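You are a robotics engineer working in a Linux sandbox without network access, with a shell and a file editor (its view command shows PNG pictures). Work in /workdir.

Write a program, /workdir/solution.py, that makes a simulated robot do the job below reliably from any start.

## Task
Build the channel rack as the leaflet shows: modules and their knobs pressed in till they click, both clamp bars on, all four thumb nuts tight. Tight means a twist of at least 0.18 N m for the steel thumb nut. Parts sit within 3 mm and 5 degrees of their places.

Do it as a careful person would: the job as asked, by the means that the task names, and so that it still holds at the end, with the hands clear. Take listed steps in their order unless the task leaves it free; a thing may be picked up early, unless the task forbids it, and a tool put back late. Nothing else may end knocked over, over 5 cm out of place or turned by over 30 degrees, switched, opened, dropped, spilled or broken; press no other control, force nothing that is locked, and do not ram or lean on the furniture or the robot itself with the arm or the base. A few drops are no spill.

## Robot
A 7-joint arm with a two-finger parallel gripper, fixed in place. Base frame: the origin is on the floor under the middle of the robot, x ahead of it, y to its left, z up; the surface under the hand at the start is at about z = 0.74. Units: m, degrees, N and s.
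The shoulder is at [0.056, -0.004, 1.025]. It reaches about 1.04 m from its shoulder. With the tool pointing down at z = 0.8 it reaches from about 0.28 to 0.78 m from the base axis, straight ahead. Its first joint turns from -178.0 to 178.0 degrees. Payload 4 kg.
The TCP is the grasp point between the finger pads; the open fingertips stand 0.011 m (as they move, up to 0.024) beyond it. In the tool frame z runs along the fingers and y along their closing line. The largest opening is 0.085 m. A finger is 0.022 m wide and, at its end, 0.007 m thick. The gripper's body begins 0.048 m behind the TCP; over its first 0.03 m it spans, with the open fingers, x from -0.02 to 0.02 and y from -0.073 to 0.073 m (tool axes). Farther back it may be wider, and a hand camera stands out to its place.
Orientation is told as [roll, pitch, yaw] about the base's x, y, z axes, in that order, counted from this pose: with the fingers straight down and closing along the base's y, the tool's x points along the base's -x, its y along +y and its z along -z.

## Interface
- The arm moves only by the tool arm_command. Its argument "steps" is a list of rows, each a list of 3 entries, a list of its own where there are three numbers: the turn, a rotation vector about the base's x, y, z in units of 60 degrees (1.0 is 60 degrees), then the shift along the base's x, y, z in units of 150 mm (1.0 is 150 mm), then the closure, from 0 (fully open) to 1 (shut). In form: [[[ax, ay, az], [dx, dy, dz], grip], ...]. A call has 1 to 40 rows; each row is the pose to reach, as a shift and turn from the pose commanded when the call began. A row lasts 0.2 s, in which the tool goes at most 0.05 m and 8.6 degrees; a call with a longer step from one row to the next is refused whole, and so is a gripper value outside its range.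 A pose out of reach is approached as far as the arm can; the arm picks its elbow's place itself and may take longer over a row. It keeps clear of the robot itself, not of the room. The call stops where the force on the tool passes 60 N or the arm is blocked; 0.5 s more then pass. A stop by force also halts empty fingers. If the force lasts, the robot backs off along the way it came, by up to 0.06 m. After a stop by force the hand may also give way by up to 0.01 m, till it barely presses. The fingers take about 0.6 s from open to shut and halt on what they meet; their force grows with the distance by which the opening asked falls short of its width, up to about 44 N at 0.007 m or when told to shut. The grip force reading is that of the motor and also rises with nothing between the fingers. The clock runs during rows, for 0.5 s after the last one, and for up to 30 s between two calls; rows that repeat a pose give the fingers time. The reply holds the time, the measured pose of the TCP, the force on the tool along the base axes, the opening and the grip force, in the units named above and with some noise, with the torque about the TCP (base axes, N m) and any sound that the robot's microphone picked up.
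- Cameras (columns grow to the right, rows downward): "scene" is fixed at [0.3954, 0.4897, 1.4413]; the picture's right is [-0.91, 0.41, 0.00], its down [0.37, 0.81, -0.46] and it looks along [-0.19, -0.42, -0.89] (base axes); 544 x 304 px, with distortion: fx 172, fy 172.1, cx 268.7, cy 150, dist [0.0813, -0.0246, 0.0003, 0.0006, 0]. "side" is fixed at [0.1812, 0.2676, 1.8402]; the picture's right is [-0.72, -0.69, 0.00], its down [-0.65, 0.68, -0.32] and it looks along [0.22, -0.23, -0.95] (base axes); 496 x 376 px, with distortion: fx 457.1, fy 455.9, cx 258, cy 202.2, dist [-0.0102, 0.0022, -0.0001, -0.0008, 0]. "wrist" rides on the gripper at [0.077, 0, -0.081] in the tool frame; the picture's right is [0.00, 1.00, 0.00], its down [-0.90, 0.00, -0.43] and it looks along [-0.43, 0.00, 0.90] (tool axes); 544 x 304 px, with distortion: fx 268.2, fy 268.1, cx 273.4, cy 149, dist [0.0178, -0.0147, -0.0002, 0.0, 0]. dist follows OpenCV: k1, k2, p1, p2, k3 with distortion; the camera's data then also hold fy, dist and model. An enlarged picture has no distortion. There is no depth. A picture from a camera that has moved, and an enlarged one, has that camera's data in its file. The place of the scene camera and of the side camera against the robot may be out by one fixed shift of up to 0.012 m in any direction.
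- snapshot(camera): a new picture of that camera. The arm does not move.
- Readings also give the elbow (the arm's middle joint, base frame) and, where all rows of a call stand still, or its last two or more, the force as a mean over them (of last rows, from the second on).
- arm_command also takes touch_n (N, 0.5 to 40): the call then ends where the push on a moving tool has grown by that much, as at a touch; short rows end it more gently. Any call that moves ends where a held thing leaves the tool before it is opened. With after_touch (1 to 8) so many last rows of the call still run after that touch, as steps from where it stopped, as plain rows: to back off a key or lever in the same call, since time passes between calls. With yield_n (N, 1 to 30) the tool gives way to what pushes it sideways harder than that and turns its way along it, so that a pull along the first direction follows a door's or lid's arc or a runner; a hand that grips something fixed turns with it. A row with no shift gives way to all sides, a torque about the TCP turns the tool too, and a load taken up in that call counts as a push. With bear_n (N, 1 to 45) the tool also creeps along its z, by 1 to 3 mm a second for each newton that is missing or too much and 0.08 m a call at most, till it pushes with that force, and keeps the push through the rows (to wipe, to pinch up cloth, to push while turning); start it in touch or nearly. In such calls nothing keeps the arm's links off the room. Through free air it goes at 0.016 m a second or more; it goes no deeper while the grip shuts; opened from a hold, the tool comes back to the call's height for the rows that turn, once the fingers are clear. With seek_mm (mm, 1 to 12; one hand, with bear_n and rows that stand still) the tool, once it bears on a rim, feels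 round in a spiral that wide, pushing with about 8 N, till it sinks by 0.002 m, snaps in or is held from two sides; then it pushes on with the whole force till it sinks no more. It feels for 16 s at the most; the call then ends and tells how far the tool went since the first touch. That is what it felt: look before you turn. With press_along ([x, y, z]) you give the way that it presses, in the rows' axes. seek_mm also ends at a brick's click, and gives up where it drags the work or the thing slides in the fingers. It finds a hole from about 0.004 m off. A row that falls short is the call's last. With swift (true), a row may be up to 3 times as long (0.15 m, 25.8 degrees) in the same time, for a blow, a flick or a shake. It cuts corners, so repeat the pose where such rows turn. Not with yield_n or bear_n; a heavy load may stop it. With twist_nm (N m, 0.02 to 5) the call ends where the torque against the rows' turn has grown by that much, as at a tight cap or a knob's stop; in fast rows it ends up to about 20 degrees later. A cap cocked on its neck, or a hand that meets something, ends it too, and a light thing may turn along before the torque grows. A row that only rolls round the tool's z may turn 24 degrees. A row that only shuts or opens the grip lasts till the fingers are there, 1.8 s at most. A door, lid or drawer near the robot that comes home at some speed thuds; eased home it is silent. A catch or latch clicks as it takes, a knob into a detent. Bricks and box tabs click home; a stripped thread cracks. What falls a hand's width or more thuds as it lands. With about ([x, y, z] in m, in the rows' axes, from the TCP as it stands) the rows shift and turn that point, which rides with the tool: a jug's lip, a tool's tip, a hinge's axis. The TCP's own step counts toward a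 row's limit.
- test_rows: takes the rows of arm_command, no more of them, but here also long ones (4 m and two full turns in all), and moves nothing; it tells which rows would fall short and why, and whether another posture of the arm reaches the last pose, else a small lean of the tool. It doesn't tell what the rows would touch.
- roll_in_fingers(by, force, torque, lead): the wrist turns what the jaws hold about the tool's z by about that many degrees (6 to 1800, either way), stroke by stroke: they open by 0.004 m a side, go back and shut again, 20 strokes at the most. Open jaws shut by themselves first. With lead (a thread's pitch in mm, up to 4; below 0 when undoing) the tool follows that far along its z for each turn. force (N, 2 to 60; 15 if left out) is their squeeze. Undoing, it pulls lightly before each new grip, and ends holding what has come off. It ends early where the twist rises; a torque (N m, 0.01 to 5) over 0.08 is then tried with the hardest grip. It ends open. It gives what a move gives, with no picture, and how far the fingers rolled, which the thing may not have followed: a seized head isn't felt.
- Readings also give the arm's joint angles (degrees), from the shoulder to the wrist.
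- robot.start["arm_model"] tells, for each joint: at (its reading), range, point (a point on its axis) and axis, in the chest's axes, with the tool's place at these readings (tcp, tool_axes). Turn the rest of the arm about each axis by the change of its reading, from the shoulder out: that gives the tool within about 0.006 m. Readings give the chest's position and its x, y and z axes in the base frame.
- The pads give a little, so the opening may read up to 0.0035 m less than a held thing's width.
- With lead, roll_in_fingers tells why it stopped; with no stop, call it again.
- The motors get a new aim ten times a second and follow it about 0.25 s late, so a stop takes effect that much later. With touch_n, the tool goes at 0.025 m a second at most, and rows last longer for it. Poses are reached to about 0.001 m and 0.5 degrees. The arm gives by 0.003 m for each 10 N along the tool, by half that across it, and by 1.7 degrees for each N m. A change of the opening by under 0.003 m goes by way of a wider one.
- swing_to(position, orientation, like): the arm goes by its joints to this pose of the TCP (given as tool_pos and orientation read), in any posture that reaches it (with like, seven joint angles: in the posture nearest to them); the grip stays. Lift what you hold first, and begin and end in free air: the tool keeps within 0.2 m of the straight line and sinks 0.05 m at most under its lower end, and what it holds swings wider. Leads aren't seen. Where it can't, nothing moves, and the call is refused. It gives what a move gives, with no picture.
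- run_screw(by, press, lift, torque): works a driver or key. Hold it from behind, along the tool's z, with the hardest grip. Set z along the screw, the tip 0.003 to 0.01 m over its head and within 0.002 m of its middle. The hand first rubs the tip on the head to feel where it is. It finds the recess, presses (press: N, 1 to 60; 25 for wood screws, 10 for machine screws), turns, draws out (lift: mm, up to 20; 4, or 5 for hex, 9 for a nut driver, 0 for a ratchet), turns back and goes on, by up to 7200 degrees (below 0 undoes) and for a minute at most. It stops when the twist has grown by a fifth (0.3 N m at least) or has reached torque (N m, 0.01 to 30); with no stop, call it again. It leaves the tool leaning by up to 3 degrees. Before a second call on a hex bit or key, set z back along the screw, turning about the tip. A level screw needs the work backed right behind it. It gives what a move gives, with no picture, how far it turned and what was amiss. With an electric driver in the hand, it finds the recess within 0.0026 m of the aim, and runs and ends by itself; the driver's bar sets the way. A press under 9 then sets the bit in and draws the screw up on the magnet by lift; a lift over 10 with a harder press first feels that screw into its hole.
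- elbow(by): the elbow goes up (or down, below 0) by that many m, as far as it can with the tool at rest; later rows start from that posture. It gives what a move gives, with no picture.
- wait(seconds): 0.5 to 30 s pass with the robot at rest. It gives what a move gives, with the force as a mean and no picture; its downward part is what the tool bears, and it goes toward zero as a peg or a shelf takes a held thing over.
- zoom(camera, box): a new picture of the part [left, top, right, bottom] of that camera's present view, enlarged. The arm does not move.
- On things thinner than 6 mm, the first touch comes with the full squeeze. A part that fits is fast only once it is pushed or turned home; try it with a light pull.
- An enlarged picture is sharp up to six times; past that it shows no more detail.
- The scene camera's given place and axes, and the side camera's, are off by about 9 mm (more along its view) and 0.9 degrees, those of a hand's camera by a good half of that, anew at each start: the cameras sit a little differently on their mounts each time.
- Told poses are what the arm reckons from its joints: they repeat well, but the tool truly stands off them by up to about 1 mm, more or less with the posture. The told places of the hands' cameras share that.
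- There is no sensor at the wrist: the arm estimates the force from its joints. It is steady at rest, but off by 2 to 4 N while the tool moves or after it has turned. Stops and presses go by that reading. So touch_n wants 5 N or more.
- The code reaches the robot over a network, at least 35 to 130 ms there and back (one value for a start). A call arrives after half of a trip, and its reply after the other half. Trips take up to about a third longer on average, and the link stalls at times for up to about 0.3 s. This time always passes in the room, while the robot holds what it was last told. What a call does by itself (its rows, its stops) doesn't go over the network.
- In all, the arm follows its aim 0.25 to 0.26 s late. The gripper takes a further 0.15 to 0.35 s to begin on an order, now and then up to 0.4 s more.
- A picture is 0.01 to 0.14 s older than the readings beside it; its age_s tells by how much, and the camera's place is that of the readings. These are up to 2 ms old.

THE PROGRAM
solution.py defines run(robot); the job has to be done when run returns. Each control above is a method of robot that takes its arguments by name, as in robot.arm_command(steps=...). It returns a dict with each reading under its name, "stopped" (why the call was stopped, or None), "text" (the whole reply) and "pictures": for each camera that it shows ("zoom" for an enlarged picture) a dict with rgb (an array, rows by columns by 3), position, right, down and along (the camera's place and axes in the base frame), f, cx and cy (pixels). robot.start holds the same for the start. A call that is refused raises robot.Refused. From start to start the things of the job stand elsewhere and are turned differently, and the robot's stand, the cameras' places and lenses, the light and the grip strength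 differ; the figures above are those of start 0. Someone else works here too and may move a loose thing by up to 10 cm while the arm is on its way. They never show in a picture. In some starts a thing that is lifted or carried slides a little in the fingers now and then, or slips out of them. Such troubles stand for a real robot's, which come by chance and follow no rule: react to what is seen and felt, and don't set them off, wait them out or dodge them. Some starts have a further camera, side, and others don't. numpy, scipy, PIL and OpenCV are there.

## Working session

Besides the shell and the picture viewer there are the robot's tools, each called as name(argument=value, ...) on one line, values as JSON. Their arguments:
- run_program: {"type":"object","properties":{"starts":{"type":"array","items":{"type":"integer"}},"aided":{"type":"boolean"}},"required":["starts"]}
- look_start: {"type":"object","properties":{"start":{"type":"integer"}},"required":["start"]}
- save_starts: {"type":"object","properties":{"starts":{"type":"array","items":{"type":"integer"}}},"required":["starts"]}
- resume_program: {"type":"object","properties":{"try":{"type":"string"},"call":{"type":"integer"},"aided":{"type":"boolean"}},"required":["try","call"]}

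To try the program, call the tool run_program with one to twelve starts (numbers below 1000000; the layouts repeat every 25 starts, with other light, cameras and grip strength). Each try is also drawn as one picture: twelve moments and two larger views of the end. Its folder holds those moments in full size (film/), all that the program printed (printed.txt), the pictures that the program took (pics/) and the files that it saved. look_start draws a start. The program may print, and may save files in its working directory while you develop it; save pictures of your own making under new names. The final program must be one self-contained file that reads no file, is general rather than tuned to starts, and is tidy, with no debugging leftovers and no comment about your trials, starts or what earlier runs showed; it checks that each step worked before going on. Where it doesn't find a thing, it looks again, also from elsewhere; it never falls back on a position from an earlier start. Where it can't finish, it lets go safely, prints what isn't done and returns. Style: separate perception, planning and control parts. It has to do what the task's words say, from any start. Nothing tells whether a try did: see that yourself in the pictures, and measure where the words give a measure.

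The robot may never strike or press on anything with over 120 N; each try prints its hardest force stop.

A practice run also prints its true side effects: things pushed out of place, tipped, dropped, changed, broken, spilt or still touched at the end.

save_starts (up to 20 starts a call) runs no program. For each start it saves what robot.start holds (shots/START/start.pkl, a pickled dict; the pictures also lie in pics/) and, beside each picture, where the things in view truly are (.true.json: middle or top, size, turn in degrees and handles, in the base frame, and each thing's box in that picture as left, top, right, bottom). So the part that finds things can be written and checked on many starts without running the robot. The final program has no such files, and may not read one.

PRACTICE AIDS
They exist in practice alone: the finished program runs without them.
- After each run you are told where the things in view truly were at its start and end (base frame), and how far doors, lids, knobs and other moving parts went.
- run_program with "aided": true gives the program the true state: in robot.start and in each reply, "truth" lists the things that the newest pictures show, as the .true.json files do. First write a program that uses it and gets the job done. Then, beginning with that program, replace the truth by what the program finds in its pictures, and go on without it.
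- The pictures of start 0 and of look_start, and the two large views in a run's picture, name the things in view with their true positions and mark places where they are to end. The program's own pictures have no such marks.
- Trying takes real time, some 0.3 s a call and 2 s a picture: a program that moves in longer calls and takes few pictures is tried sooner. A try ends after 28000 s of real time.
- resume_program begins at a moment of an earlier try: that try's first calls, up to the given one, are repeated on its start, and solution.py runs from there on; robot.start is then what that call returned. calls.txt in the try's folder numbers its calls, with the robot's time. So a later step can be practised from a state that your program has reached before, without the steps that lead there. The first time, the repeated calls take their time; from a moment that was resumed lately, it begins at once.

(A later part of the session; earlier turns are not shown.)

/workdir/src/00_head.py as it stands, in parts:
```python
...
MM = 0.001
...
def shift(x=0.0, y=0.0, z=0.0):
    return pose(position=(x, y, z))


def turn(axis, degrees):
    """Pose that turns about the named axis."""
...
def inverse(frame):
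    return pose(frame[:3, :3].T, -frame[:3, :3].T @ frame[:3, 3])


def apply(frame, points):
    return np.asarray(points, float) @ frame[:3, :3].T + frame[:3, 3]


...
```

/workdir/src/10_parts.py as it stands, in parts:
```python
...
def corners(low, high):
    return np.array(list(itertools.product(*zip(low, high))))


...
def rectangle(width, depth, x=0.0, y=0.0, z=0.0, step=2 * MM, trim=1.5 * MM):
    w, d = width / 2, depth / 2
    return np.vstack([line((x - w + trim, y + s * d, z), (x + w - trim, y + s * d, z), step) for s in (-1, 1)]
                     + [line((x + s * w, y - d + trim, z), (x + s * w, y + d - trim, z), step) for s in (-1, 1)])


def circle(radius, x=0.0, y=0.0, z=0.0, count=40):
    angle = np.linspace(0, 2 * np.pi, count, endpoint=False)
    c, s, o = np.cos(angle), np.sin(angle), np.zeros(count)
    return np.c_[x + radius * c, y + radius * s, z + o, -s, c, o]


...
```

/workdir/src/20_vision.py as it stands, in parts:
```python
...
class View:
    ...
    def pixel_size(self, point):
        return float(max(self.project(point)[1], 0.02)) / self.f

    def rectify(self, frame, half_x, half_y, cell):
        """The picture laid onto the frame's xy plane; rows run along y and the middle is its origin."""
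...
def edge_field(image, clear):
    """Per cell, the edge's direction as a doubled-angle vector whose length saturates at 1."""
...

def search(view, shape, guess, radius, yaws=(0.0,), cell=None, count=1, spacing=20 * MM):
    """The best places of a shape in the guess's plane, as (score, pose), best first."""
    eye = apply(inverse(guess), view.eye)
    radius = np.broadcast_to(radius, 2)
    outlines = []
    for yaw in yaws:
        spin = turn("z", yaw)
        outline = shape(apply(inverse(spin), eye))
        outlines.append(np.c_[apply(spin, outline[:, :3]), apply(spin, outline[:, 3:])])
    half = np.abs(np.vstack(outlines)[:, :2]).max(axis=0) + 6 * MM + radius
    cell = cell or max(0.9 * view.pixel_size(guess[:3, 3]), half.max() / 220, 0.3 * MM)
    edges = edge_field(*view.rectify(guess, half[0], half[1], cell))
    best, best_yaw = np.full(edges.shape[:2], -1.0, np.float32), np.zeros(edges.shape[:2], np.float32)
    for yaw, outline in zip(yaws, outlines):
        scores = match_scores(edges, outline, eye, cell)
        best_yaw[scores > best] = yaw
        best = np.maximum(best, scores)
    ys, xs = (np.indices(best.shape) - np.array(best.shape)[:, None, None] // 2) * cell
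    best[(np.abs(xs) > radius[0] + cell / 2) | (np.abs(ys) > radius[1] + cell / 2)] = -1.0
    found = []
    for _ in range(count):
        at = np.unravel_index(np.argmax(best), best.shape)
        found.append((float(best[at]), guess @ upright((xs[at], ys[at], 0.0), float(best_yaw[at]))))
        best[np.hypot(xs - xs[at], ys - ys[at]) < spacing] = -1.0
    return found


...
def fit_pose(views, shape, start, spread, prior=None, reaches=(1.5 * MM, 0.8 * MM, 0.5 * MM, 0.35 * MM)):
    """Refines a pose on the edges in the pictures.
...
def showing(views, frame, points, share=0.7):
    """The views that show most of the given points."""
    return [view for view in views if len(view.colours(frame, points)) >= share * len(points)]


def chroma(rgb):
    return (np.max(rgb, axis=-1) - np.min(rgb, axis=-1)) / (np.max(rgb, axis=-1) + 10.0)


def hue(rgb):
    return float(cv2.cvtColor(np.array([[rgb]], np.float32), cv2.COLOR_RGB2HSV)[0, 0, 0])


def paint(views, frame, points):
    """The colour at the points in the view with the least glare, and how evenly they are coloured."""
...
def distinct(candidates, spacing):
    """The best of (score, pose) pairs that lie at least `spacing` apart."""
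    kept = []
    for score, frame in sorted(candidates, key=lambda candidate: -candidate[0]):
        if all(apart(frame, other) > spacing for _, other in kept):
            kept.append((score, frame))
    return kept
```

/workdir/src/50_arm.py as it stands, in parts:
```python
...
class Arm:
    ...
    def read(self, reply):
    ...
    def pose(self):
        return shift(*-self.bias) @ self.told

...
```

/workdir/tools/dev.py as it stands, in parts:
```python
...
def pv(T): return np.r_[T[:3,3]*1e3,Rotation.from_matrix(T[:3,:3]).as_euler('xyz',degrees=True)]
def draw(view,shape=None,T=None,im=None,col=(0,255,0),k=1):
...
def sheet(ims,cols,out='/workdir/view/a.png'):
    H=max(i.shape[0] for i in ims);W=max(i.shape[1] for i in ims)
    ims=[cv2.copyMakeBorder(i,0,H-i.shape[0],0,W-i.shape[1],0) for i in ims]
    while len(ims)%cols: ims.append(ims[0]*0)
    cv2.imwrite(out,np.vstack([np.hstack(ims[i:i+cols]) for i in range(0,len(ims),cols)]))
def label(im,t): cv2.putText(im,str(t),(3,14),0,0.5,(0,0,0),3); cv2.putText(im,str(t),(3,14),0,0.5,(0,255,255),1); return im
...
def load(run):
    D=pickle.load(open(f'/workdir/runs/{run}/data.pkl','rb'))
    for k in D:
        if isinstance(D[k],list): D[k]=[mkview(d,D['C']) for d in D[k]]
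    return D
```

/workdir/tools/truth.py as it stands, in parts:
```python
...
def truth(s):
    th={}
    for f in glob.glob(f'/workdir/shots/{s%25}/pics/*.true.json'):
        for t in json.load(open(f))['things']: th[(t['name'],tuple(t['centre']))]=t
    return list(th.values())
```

```bash
cd /workdir && cat > /tmp/b.py <<'E'
exec(open('/workdir/tools/dev.py').read())
runs=sorted(os.path.basename(os.path.dirname(p)) for p in glob.glob('/workdir/runs/01[01]*/data.pkl'))
ring=lambda r,z=0,n=20: circle(r*MM,z=z*MM,count=n)[:,:3]
ims=[]
for r in runs:
    D=load(r); R=D['R']; V=D['survey']; s=int(r.split('start')[1]); tr=[t for t in truth(s) if t['name'].endswith('knob')]
    res=pickle.load(open(f'/tmp/cand_{r}.pkl','rb'))
    print(r); t0=time.time(); nb=[]; o=[]
    for sc,T in distinct([(sc,T) for k,i,sc,T in res if k=='knob' and sc>.55],.006):
        vs=showing(V,T,ring(10),.8)
        if not vs: continue
        f=fit_pose(vs,knob_outline,T,(5,5,2,.01,.01,.01),reaches=(.002,.001,.0006))
        rgb,even=paint(vs,f.pose,ring(7.2)); cap,ev2=paint(vs,f.pose,ring(2.5))
        if even<.6 : continue
        d=[np.linalg.norm(T[:2,3]-t['centre'][:2]) for t in tr]; t=tr[np.argmin(d)]
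        e=np.r_[(f.pose[:2,3]-t['centre'][:2])*1e3,(f.pose[2,3]-t['foot_top_z'][1])*1e3]
        if min(d)<.01: o.append(f"{t['name'][:3]} {sc:.2f} n{len(vs)} ev{even:.2f} sup{f.support:.2f} h{hue(rgb):.0f} c{chroma(rgb):.2f} cap{chroma(cap):.2f} z{e[2]:.0f}")
        elif chroma(rgb)>.2: nb.append(f"[{sc:.2f} ev{even:.2f} sup{f.support:.2f} c{chroma(rgb):.2f} cap{chroma(cap):.2f}]")
    print('   ',' | '.join(o)); print('   false',*nb[:4],round(time.time()-t0,1)); o=[]; row=[]
    for sc,T in distinct([(sc,T) for k,i,sc,T in res if k=='nut' and sc>.6],.008)[:8]:
        vs=showing(V,T,ring(13),.8)
        if not vs: continue
        f=fit_pose(vs,nut_outline,T,(5,5,2,.01,.01,.01),reaches=(.002,.001,.0006))
        rgb,even=paint(vs,f.pose,np.r_[ring(6),ring(10)]); cap,ev2=paint(vs,f.pose,ring(1.5))
        o.append(f"{sc:.2f} ev{even:.2f} sup{f.support:.2f} c{chroma(rgb):.2f} v{rgb.max():.0f}/{cap.max():.0f}")
        row.append(cv2.resize(vs[0].rectify(f.pose,.02,.02,.0005)[0][:,:,::-1].clip(0,255).astype(np.uint8),(80,80)))
    print('   nut',' | '.join(o[:6])); ims.append(np.hstack(row))
sheet(ims,2)
E
python3 /tmp/b.py
```

```text
010_start0
    ora 0.97 n2 ev1.00 sup0.91 h21 c0.61 cap0.17 z1 | yel 0.96 n2 ev1.00 sup0.86 h48 c0.65 cap0.21 z-1 | blu 0.90 n2 ev1.00 sup0.91 h222 c0.44 cap0.08 z0 | red 0.90 n2 ev1.00 sup0.92 h6 c0.56 cap0.16 z-1 | gre 0.87 n2 ev1.00 sup0.85 h119 c0.38 cap0.12 z1 | pur 0.82 n2 ev1.00 sup0.79 h286 c0.28 cap0.12 z0
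   false [0.70 ev0.85 sup0.33 c0.26 cap0.25] [0.63 ev0.77 sup0.38 c0.20 cap0.31] [0.57 ev0.85 sup0.37 c0.51 cap0.02] 0.1
   nut 0.98 ev1.00 sup0.84 c0.06 v255/46 | 0.97 ev1.00 sup0.75 c0.12 v226/32 | 0.97 ev1.00 sup0.81 c0.10 v252/40 | 0.93 ev1.00 sup0.71 c0.14 v171/51 | 0.82 ev0.57 sup0.26 c0.54 v182/96 | 0.68 ev0.85 sup0.35 c0.33 v118/89
010_start1
    yel 0.98 n3 ev1.00 sup0.83 h44 c0.69 cap0.15 z-0 | red 0.95 n2 ev1.00 sup0.94 h5 c0.69 cap0.15 z0 | blu 0.94 n2 ev1.00 sup0.93 h221 c0.42 cap0.13 z-1 | ora 0.92 n2 ev1.00 sup0.87 h23 c0.73 cap0.17 z-1 | pur 0.81 n1 ev1.00 sup0.82 h296 c0.22 cap0.14 z-2 | gre 0.72 n1 ev1.00 sup0.95 h98 c0.24 cap0.13 z-2
   false 0.1
   nut 0.97 ev1.00 sup1.00 c0.10 v238/38 | 0.97 ev1.00 sup0.95 c0.13 v201/33 | 0.97 ev1.00 sup0.97 c0.16 v191/19 | 0.97 ev1.00 sup0.97 c0.13 v164/11 | 0.72 ev0.51 sup0.32 c0.30 v114/71 | 0.70 ev0.15 sup0.26 c0.58 v155/75
010_start11
    pur 0.90 n2 ev1.00 sup0.78 h279 c0.45 cap0.10 z0 | red 0.89 n2 ev1.00 sup0.93 h7 c0.55 cap0.10 z-0 | yel 0.89 n2 ev1.00 sup0.87 h60 c0.36 cap0.11 z-0 | gre 0.89 n2 ev1.00 sup0.93 h119 c0.40 cap0.11 z-1 | blu 0.85 n2 ev1.00 sup0.93 h220 c0.49 cap0.09 z-0 | ora 0.80 n2 ev1.00 sup0.94 h58 c0.34 cap0.10 z-0
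   false 0.1
   nut 0.96 ev1.00 sup0.97 c0.11 v197/36 | 0.96 ev1.00 sup0.94 c0.00 v255/62 | 0.95 ev1.00 sup1.00 c0.09 v254/81 | 0.94 ev1.00 sup1.00 c0.00 v255/116 | 0.71 ev0.57 sup0.42 c0.50 v233/255 | 0.61 ev0.66 sup0.37 c0.38 v196/109
011_start15
    yel 0.92 n3 ev1.00 sup0.87 h45 c0.61 cap0.13 z-1 | ora 0.91 n2 ev1.00 sup0.92 h22 c0.68 cap0.19 z-1 | red 0.90 n3 ev1.00 sup0.95 h3 c0.56 cap0.12 z-1 | pur 0.89 n5 ev1.00 sup0.91 h275 c0.34 cap0.05 z-1 | blu 0.84 n2 ev1.00 sup0.84 h222 c0.48 cap0.03 z-1 | gre 0.82 n2 ev1.00 sup0.85 h129 c0.39 cap0.04 z-1
   false 0.1
   nut 0.97 ev1.00 sup1.00 c0.00 v255/81 | 0.97 ev1.00 sup0.83 c0.04 v144/23 | 0.97 ev1.00 sup0.95 c0.03 v207/48 | 0.94 ev1.00 sup0.91 c0.04 v136/35 | 0.67 ev0.76 sup0.33 c0.42 v119/69 | 0.64 ev0.65 sup0.39 c0.56 v136/224
011_start2
    ora 0.95 n5 ev1.00 sup0.86 h23 c0.68 cap0.12 z-1 | yel 0.95 n3 ev1.00 sup0.81 h47 c0.65 cap0.12 z-1 | blu 0.88 n5 ev1.00 sup0.95 h221 c0.39 cap0.04 z-0 | red 0.87 n5 ev1.00 sup0.91 h5 c0.49 cap0.09 z-1 | gre 0.81 n3 ev1.00 sup0.95 h121 c0.39 cap0.08 z-0 | pur 0.81 n1 ev1.00 sup0.72 h275 c0.28 cap0.05 z2
   false 0.1
   nut 0.97 ev1.00 sup0.97 c0.07 v163/5 | 0.97 ev1.00 sup0.94 c0.04 v253/28 | 0.97 ev1.00 sup0.99 c0.05 v211/30 | 0.96 ev1.00 sup1.00 c0.06 v188/6 | 0.69 ev0.38 sup0.39 c0.57 v142/67 | 0.62 ev0.45 sup0.44 c0.65 v111/189
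011_start20
    yel 0.97 n6 ev1.00 sup0.89 h45 c0.74 cap0.43 z-1 | ora 0.95 n5 ev1.00 sup0.86 h22 c0.67 cap0.26 z-1 | red 0.90 n3 ev1.00 sup0.93 h6 c0.70 cap0.26 z0 | pur 0.89 n2 ev1.00 sup0.93 h292 c0.25 cap0.13 z-3 | gre 0.87 n2 ev1.00 sup0.90 h97 c0.25 cap0.15 z-3 | blu 0.84 n1 ev1.00 sup0.81 h221 c0.39 cap0.10 z1
   false [0.64 ev0.88 sup0.35 c0.47 cap0.06] 0.1
   nut 0.97 ev1.00 sup0.89 c0.15 v163/25 | 0.97 ev1.00 sup0.94 c0.07 v248/63 | 0.97 ev1.00 sup0.87 c0.14 v188/33 | 0.96 ev0.86 sup0.67 c0.15 v155/67 | 0.81 ev0.65 sup0.44 c0.64 v110/177 | 0.71 ev0.29 sup0.21 c0.71 v153/133
011_start23
    ora 0.96 n1 ev1.00 sup0.88 h20 c0.51 cap0.13 z1 | yel 0.95 n4 ev1.00 sup0.77 h49 c0.70 cap0.40 z-1 | blu 0.93 n3 ev1.00 sup0.93 h221 c0.52 cap0.10 z-1 | pur 0.90 n5 ev1.00 sup0.92 h272 c0.35 cap0.06 z-1 | red 0.89 n3 ev1.00 sup0.74 h3 c0.66 cap0.26 z-1 | gre 0.88 n2 ev1.00 sup0.91 h129 c0.39 cap0.06 z-1
   false [0.60 ev0.90 sup0.28 c0.77 cap0.77] [0.56 ev1.00 sup0.25 c0.56 cap0.57] [0.55 ev1.00 sup0.31 c0.25 cap0.21] 0.1
   nut 0.97 ev1.00 sup0.82 c0.02 v198/58 | 0.97 ev1.00 sup0.86 c0.03 v255/65 | 0.96 ev1.00 sup0.79 c0.03 v159/56 | 0.96 ev0.75 sup0.43 c0.03 v184/77 | 0.80 ev0.93 sup0.45 c0.36 v101/168 | 0.77 ev0.78 sup0.36 c0.25 v104/147
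011_start3
    yel 0.97 n3 ev1.00 sup0.75 h49 c0.70 cap0.36 z1 | ora 0.95 n2 ev1.00 sup0.79 h22 c0.67 cap0.17 z-0 | gre 0.92 n4 ev1.00 sup0.84 h136 c0.47 cap0.15 z-0 | blu 0.91 n3 ev1.00 sup0.86 h222 c0.54 cap0.16 z-1 | red 0.89 n5 ev1.00 sup0.85 h5 c0.67 cap0.25 z-1 | pur 0.89 n5 ev1.00 sup0.84 h267 c0.47 cap0.18 z-1
   false [0.62 ev1.00 sup0.18 c0.69 cap0.69] [0.61 ev0.70 sup0.19 c0.52 cap0.53] [0.61 ev0.75 sup0.26 c0.23 cap0.25] [0.59 ev1.00 sup0.36 c0.70 cap0.69] 0.2
   nut 0.97 ev1.00 sup0.76 c0.05 v255/93 | 0.96 ev1.00 sup0.79 c0.06 v248/84 | 0.96 ev1.00 sup0.86 c0.05 v151/45 | 0.94 ev1.00 sup0.80 c0.06 v206/58 | 0.83 ev0.82 sup0.50 c0.59 v101/146 | 0.76 ev0.61 sup0.32 c0.57 v125/58
011_start36
    red 0.94 n2 ev1.00 sup0.89 h3 c0.52 cap0.05 z-1 | yel 0.94 n2 ev0.72 sup0.69 h43 c0.56 cap0.59 z-5 | ora 0.93 n5 ev1.00 sup0.70 h24 c0.67 cap0.34 z-4 | pur 0.88 n2 ev1.00 sup0.75 h265 c0.34 cap0.03 z-2 | gre 0.88 n2 ev1.00 sup0.88 h128 c0.32 cap0.05 z-3 | blu 0.80 n2 ev1.00 sup0.80 h219 c0.60 cap0.09 z-1
   false [0.59 ev0.95 sup0.31 c0.55 cap0.54] [0.59 ev0.75 sup0.25 c0.23 cap0.22] [0.56 ev0.90 sup0.19 c0.51 cap0.46] 0.1
   nut 0.98 ev1.00 sup0.99 c0.04 v204/32 | 0.96 ev1.00 sup0.73 c0.04 v142/20 | 0.96 ev1.00 sup0.78 c0.05 v75/16 | 0.95 ev1.00 sup0.86 c0.04 v163/49 | 0.71 ev0.57 sup0.43 c0.59 v108/189 | 0.70 ev0.72 sup0.31 c0.60 v148/174
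011_start43
    yel 0.93 n2 ev1.00 sup0.92 h47 c0.72 cap0.18 z-0 | ora 0.92 n2 ev1.00 sup0.79 h20 c0.45 cap0.05 z-3 | blu 0.90 n3 ev1.00 sup0.80 h223 c0.39 cap0.03 z-1 | red 0.89 n3 ev1.00 sup0.88 h4 c0.55 cap0.12 z-1 | pur 0.85 n2 ev1.00 sup0.98 h275 c0.37 cap0.03 z-1 | gre 0.79 n3 ev1.00 sup0.93 h124 c0.38 cap0.05 z-1
   false 0.1
   nut 0.96 ev1.00 sup0.89 c0.01 v254/27 | 0.96 ev1.00 sup0.90 c0.01 v197/23 | 0.96 ev1.00 sup1.00 c0.06 v199/17 | 0.96 ev1.00 sup0.90 c0.02 v180/35 | 0.65 ev0.93 sup0.50 c0.37 v200/121 | 0.64 ev0.25 sup0.40 c0.54 v169/142
011_start7
    yel 0.96 n3 ev1.00 sup0.94 h46 c0.76 cap0.19 z0 | red 0.94 n2 ev1.00 sup0.83 h5 c0.58 cap0.10 z-1 | ora 0.93 n3 ev1.00 sup0.91 h21 c0.64 cap0.13 z-1 | blu 0.92 n1 ev1.00 sup0.77 h224 c0.41 cap0.06 z1 | pur 0.92 n4 ev1.00 sup0.97 h282 c0.30 cap0.09 z-1 | gre 0.89 n4 ev1.00 sup0.93 h114 c0.31 cap0.09 z-2
   false [0.58 ev1.00 sup0.31 c0.48 cap0.48] [0.56 ev0.85 sup0.32 c0.51 cap0.51] [0.56 ev0.80 sup0.18 c0.54 cap0.54] 0.1
   nut 0.98 ev1.00 sup0.98 c0.04 v226/44 | 0.98 ev1.00 sup1.00 c0.08 v163/25 | 0.97 ev1.00 sup1.00 c0.08 v168/14 | 0.97 ev1.00 sup0.91 c0.09 v156/16 | 0.67 ev0.76 sup0.54 c0.24 v92/65 | 0.66 ev0.57 sup0.52 c0.58 v115/211
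011_start8
    yel 0.94 n2 ev1.00 sup0.88 h45 c0.74 cap0.42 z0 | blu 0.89 n3 ev1.00 sup0.82 h219 c0.56 cap0.07 z0 | ora 0.87 n3 ev1.00 sup0.84 h24 c0.76 cap0.27 z-0 | red 0.87 n3 ev1.00 sup0.90 h6 c0.68 cap0.29 z0 | gre 0.83 n3 ev1.00 sup0.92 h113 c0.44 cap0.15 z-0 | pur 0.76 n2 ev1.00 sup0.86 h285 c0.40 cap0.11 z0
   false 0.1
   nut 0.97 ev1.00 sup0.82 c0.17 v114/40 | 0.96 ev1.00 sup0.90 c0.14 v173/43 | 0.96 ev1.00 sup0.76 c0.17 v105/32 | 0.95 ev1.00 sup0.89 c0.16 v152/33 | 0.64 ev0.28 sup0.40 c0.63 v154/149 | 0.63 ev0.70 sup0.38 c0.49 v121/85
011_start9
    yel 0.97 n4 ev1.00 sup0.92 h67 c0.55 cap0.16 z-2 | blu 0.95 n3 ev1.00 sup0.79 h217 c0.59 cap0.20 z-1 | pur 0.91 n5 ev1.00 sup0.93 h258 c0.39 cap0.14 z-2 | ora 0.90 n2 ev1.00 sup0.92 h29 c0.63 cap0.11 z-2 | gre 0.89 n2 ev1.00 sup0.79 h136 c0.44 cap0.15 z1 | red 0.81 n2 ev1.00 sup0.92 h4 c0.56 cap0.03 z-2
   false [0.60 ev0.90 sup0.23 c0.45 cap0.45] [0.57 ev0.70 sup0.27 c0.27 cap0.26] [0.57 ev0.95 sup0.25 c0.49 cap0.37] [0.57 ev0.85 sup0.15 c0.45 cap0.29] 0.1
   nut 0.98 ev1.00 sup0.93 c0.12 v242/55 | 0.97 ev1.00 sup0.77 c0.12 v216/52 | 0.96 ev1.00 sup0.69 c0.11 v148/89 | 0.96 ev1.00 sup0.86 c0.12 v227/39 | 0.80 ev0.38 sup0.27 c0.42 v214/134 | 0.74 ev0.72 sup0.47 c0.26 v100/170
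```

View /workdir/view/a.png

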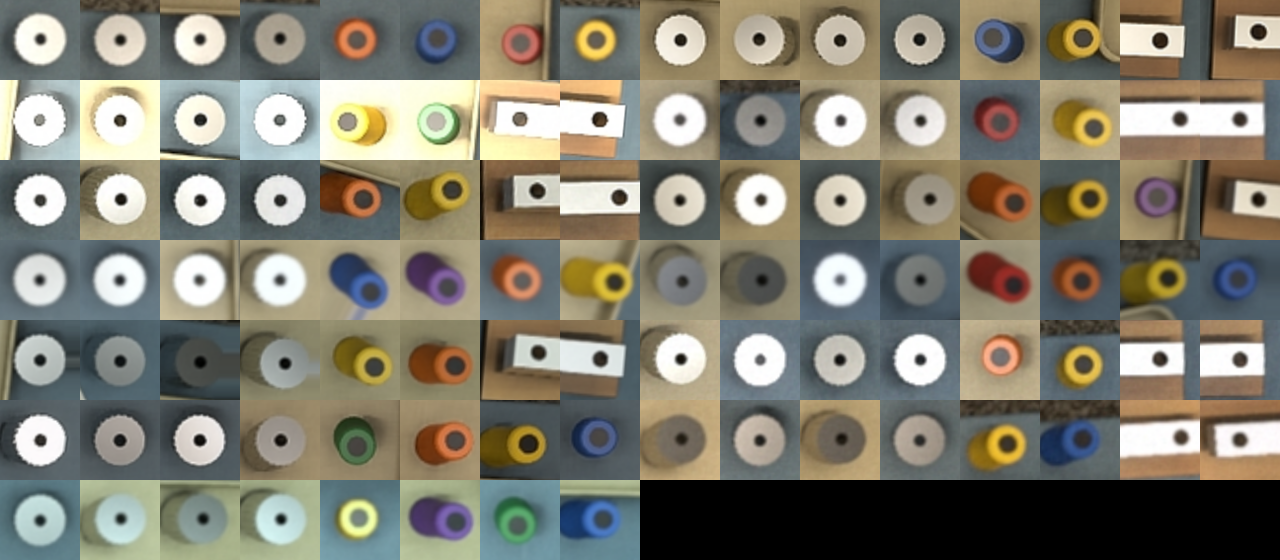

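```bash
cd /workdir && cat >> tools/dev.py <<'E'
def mosaic(views,F,hx=.6,hy=.33,cell=.001):
    out=None
    for v in views:
        im,ok=v.rectify(F,hx,hy,cell)
        ys,xs=(np.indices(ok.shape)-np.array(ok.shape)[:,None,None]//2)*cell
        e=apply(inverse(F),v.eye); w=np.where(ok,1/(np.hypot(xs-e[0],ys-e[1])+.01),0)
        if out is None: out=im*0; W=w*0
        out[w>W]=im[w>W]; W=np.maximum(W,w)
    return out[::-1,:,::-1].clip(0,255).astype(np.uint8).copy()
E
cat > /tmp/a.py <<'E'
exec(open('/workdir/tools/dev.py').read())
ims=[]
for r in ['011_start15','011_start20','011_start23','011_start3','011_start7','011_start8','011_start9','011_start43']:
    D=load(r); ims.append(label(mosaic(D['survey'],D['R']@shift(z=-.053),.62,.3,.00125),r))
sheet(ims,2)
E
time python3 /tmp/a.py
```

```text
real	0m5.392s
user	0m4.974s
sys	0m0.543s
```

View /workdir/view/a.png

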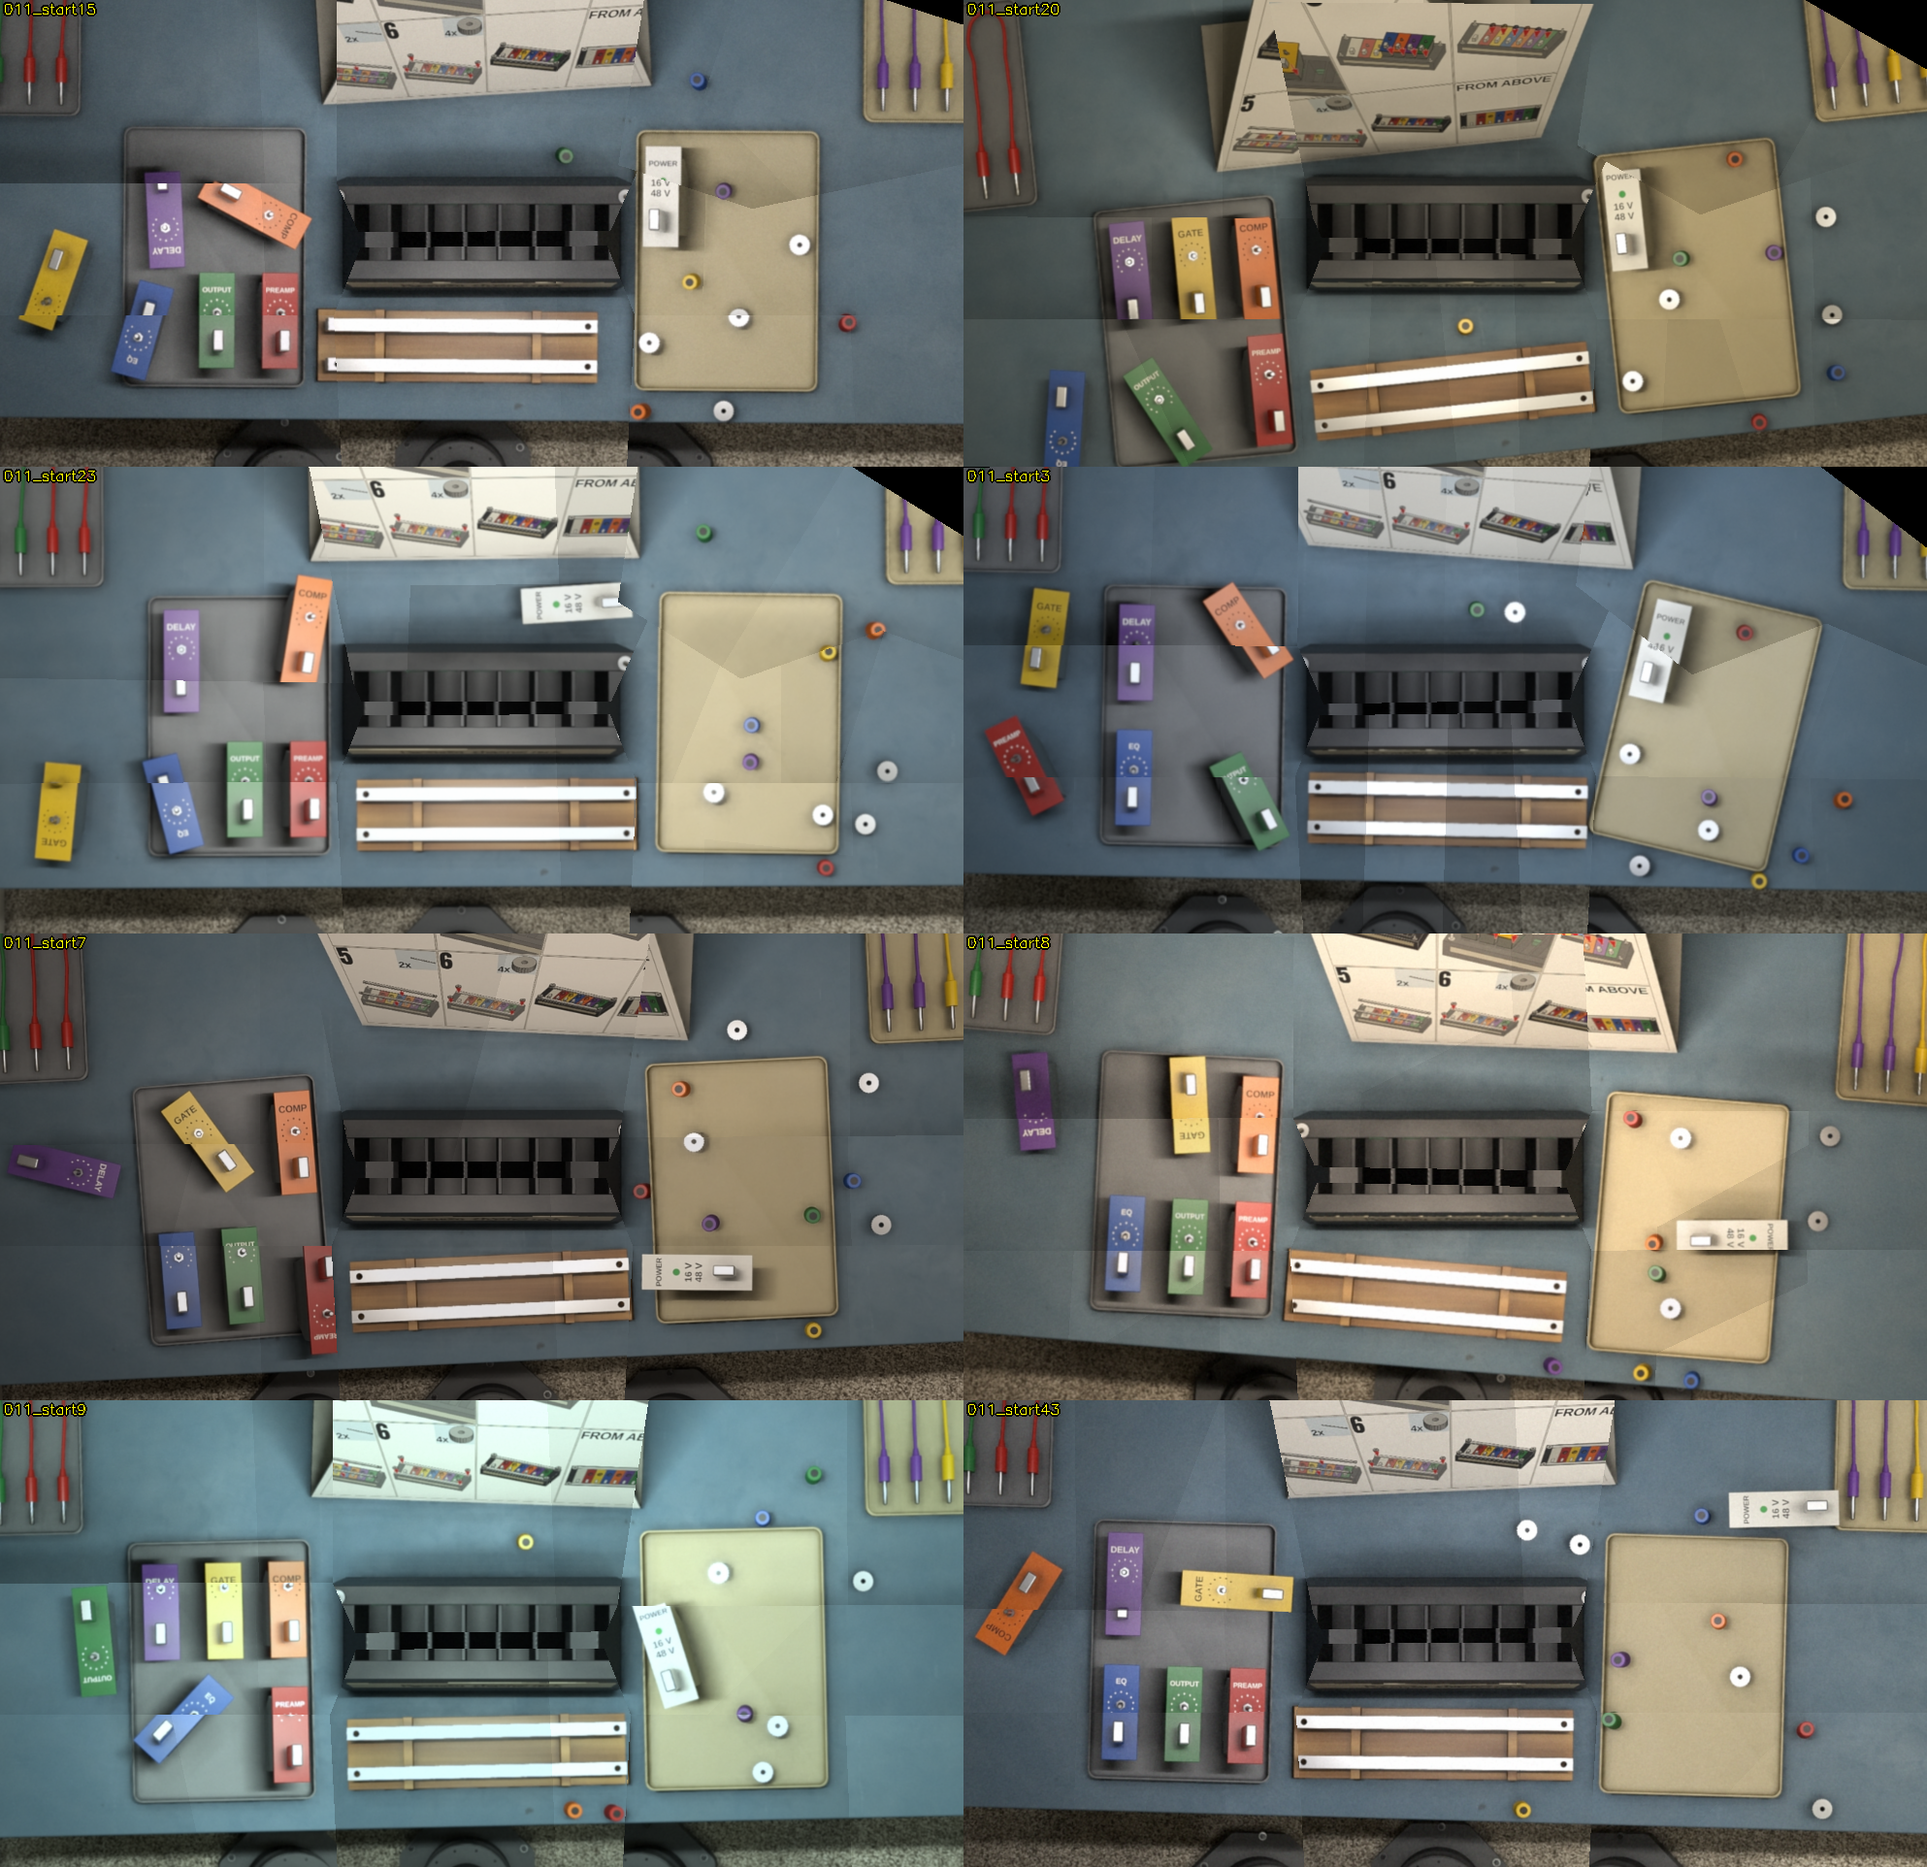

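```bash
cd /workdir && cat > /tmp/a.py <<'E'
exec(open('/workdir/tools/dev.py').read())
D=load('011_start2'); R=D['R']; V=D['survey']; table=R[2,3]-.063
ims=[]
for W,H in ((.234,.334),(.230,.330),(.226,.326)):
  shape=lambda e: rectangle(W,H,step=.004,trim=.012)
  for side in(-1,1):
    c=[]
    for v in V:
        G=R@shift(side*.35,-.02,-.053)
        if not showing([v],G,corners((-.1,-.1,0),(.1,.1,0)),.4): continue
        c+=search(v,shape,G,.06,np.arange(-16,17,1.),cell=.002)
    s,T=max(c,key=lambda c:c[0])
    f=fit_pose(V,shape,T,(10,10,10,.01,.01,5),reaches=(.003,.002,.001,.0007))
    print(W,side,round(s,2),pv(inverse(R)@f.pose),round(f.support,2),round((f.pose[2,3]-table)*1e3,1))
ims=[cv2.resize(draw(V[i],shape,f.pose,k=1)[y:y+100,x:x+160],None,fx=5,fy=5,interpolation=0) for i,x,y in((9,290,140),(10,280,130),(11,100,130),(12,280,10))]
sheet(ims,2)
E
time python3 /tmp/a.py
```

```text
0.234 -1 0.31 [-318.75  -45.31  -58.02   -0.     -0.     -1.23] 0.63 5.0
0.234 1 0.49 [346.12 -64.3  -50.77  -0.    -0.    -1.29] 0.95 12.2
0.23 -1 0.34 [-295.06  -50.54  -55.75    0.     -0.     -1.38] 0.7 7.3
0.23 1 0.57 [343.15 -61.65 -53.06  -0.     0.    -1.26] 0.94 9.9
0.226 -1 0.33 [-297.06  -49.3   -55.88   -0.     -0.     -1.38] 0.65 7.1
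0.226 1 0.59 [344.61 -60.03 -51.28  -0.    -0.    -1.25] 0.76 11.7
real	0m10.269s
user	0m10.260s
sys	0m0.156s
```

View /workdir/view/a.png

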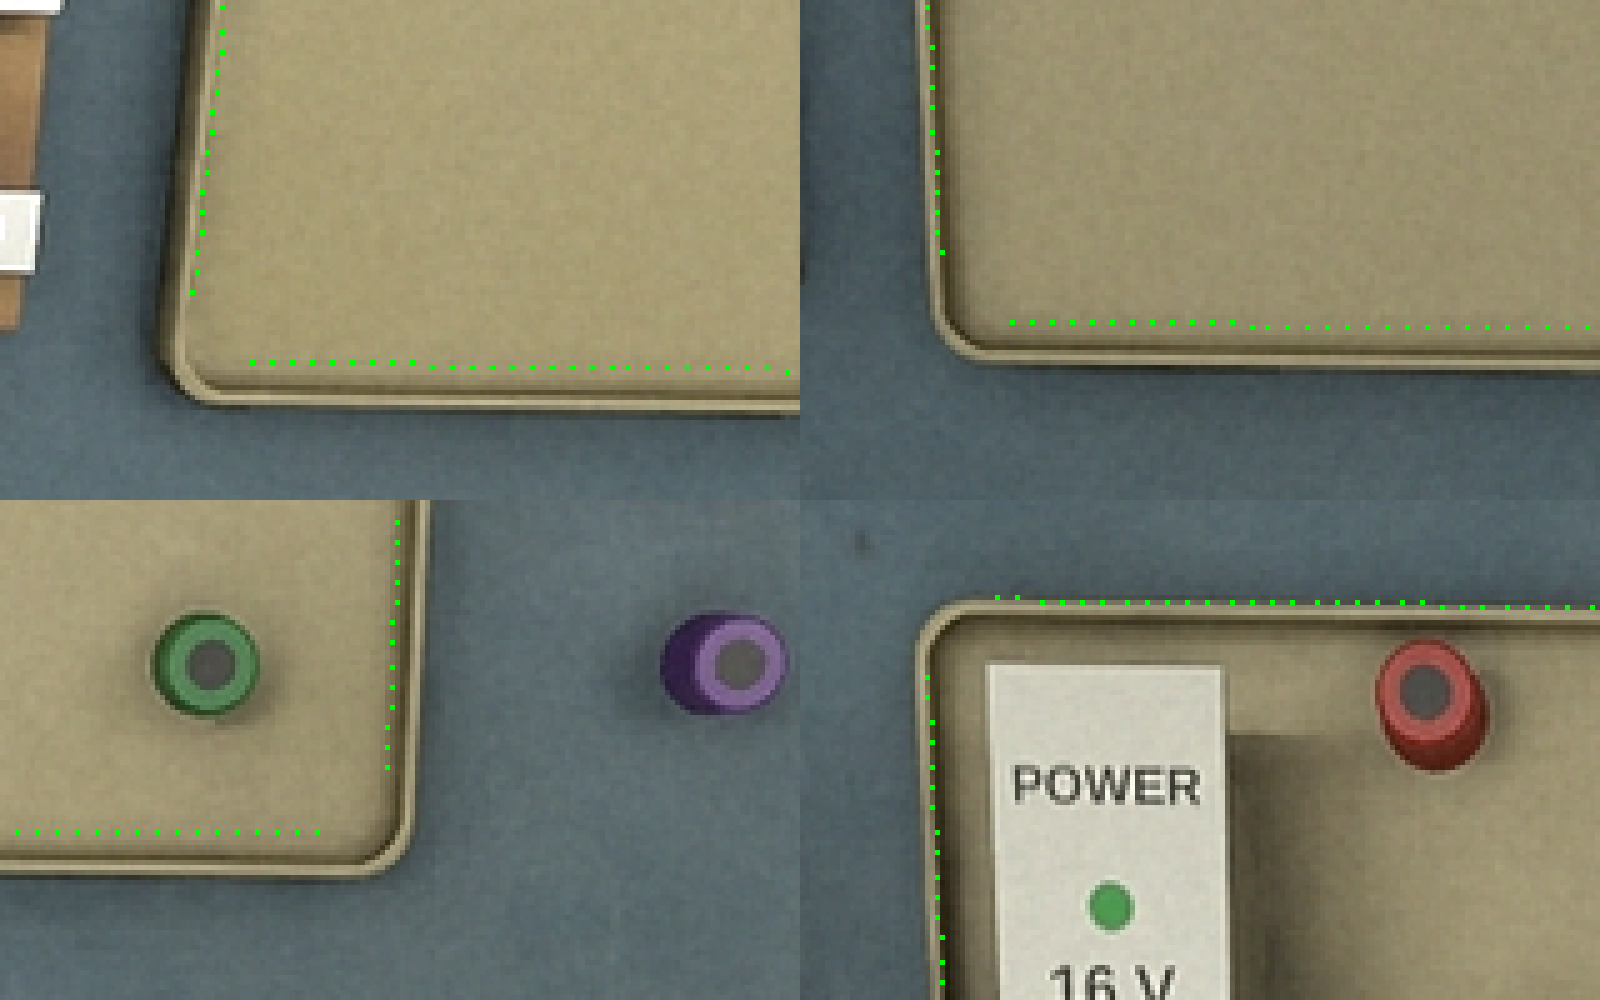

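```bash
cd /workdir && python3 - <<'E'
s=open('src/20_vision.py').read()
old=s[s.index('def search(view'):s.index('    best, best_yaw = np.full')]
new='''def search(views, shape, guess, radius, yaws=(0.0,), cell=None, count=1, spacing=20 * MM):
    """The best places of a shape in the guess's plane, as (score, pose), best first."""
    eye = apply(inverse(guess), views[0].eye)
    radius = np.broadcast_to(radius, 2)
    outlines = []
    for yaw in yaws:
        spin = turn("z", yaw)
        outline = shape(apply(inverse(spin), eye))
        outlines.append(np.c_[apply(spin, outline[:, :3]), apply(spin, outline[:, 3:])])
    half = np.abs(np.vstack(outlines)[:, :2]).max(axis=0) + 6 * MM + radius
    cell = cell or max(0.9 * views[0].pixel_size(guess[:3, 3]), half.max() / 220, 0.3 * MM)
    planes = [view.rectify(guess, half[0], half[1], cell) for view in views]
    edges = sum(edge_field(*plane) for plane in planes)
    edges /= np.maximum(np.sum([clear for _, clear in planes], axis=0), 1)[..., None]
'''
s=s.replace(old,new); open('src/20_vision.py','w').write(s)
E
cat > /tmp/a.py <<'E'
exec(open('/workdir/tools/dev.py').read())
for r in ['011_start2','011_start3','011_start7']:
  D=load(r); R=D['R']; V=D['survey']; table=R[2,3]-.063
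  for W,H,t in ((.236,.336,.003),(.235,.335,.0025),(.234,.334,.002)):
    shape=lambda e: np.r_[rectangle(W,H,step=.004,trim=.012),rectangle(W-2*t,H-2*t,step=.004,trim=.012)]
    t0=time.time()
    for s,T in search(V,shape,R@shift(0,-.03,-.063+.014),(.45,.1),np.arange(-20,21,1.),cell=.0015,count=3,spacing=.15):
      f=fit_pose(V,shape,T,(10,10,10,.01,.01,5),reaches=(.0015,.001,.0007))
      print(W,round(s,2),pv(inverse(R)@f.pose)[[0,1,5]],round(f.support,2),round((f.pose[2,3]-table)*1e3,1),end=' | ')
    print(round(time.time()-t0,1))
  for s,T in search(V,bar_outline,R@shift(0,-.16,-.063+.026),(.12,.12),np.arange(-14,14.1,.5),cell=.0015,count=3,spacing=.03):
      f=fit_pose(V,bar_outline,T,(10,10,10,.01,.5,5),reaches=(.002,.001,.0007))
      print('bar',round(s,2),pv(f.pose),round(f.support,2))
  print([(t['centre'],t['yaw']) for t in truth(int(r.split('start')[1])) if 'bar' in t['name']])
E
time python3 /tmp/a.py
```

```text
0.236 0.72 [345.95 -64.38  -1.25] 0.92 9.8 | 0.236 0.38 [-318.97  -51.94   -1.26] 0.52 14.4 | 0.236 0.36 [114.24 -15.67  -1.14] 0.35 11.1 | 2.3
0.235 0.73 [346.   -64.33  -1.23] 0.97 10.6 | 0.235 0.37 [-318.56  -52.03   -1.27] 0.54 14.9 | 0.235 0.37 [114.46 -16.07  -1.19] 0.34 10.8 | 2.3
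0.234 0.72 [346.   -64.29  -1.25] 0.93 11.1 | 0.234 0.38 [-319.78  -45.95   -1.16] 0.42 12.1 | 0.234 0.37 [113.48 -16.68  -1.22] 0.27 13.0 | 2.3
bar 0.94 [ 230.71 -304.98  765.27    0.     -0.05 -135.21] 0.94
bar 0.91 [ 265.89 -340.45  765.44    0.     -0.01 -135.17] 0.96
bar 0.57 [ 258.3  -277.16  755.49    0.      0.24 -135.24] 0.73
[([0.23, -0.304, 0.761], -135.0), ([0.265, -0.34, 0.761], -135.0)]
0.236 0.72 [335.03 -33.26 -13.08] 0.94 10.8 | 0.236 0.41 [-329.94  -22.68   -1.19] 0.58 15.8 | 0.236 0.33 [114.27  44.69 -13.03] 0.33 11.6 | 2.4
0.235 0.73 [335.15 -33.26 -13.08] 0.95 11.3 | 0.235 0.41 [-330.21  -22.73   -1.13] 0.52 14.9 | 0.235 0.34 [112.71  44.55 -12.95] 0.26 14.6 | 2.1
0.234 0.73 [335.31 -33.38 -13.07] 0.87 12.5 | 0.234 0.42 [-330.48  -20.24   -1.09] 0.54 10.5 | 0.234 0.35 [112.92  44.17 -12.96] 0.23 13.4 | 2.1
bar 0.93 [ 468.51 -150.16  765.15    0.      0.01  -90.05] 0.93
bar 0.91 [ 418.57 -150.14  765.36   -0.      0.03  -90.05] 0.92
bar 0.58 [ 468.55 -178.65  764.39   -0.      0.35  -90.02] 0.73
[([0.419, -0.15, 0.761], -90.0), ([0.469, -0.15, 0.761], -90.0)]
0.236 0.69 [335.07 -29.54   2.63] 0.94 10.0 | 0.236 0.49 [-323.58  -58.29    4.26] 0.72 8.9 | 0.236 0.35 [99.42 -5.03  2.63] 0.23 14.0 | 2.2
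0.235 0.72 [335.11 -29.48   2.64] 0.95 10.5 | 0.235 0.49 [-323.18  -58.17    4.35] 0.68 9.9 | 0.235 0.36 [99.87 -5.06  2.72] 0.23 13.5 | 2.2
0.234 0.72 [335.2  -29.51   2.65] 0.95 10.9 | 0.234 0.49 [-325.54  -58.16    4.54] 0.61 10.2 | 0.234 0.36 [100.17  -5.75   2.74] 0.22 12.6 | 2.3
bar 0.93 [ 331.62 -333.29  764.46    0.      0.07 -134.96] 1.0
bar 0.93 [ 296.26 -297.95  764.24    0.      0.02 -134.96] 1.0
bar 0.59 [ 310.95 -353.98  764.42   -0.     -0.12 -134.95] 0.74
[([0.296, -0.296, 0.761], -135.0), ([0.332, -0.332, 0.761], -135.0)]
real	0m23.446s
user	0m23.402s
sys	0m0.398s
```

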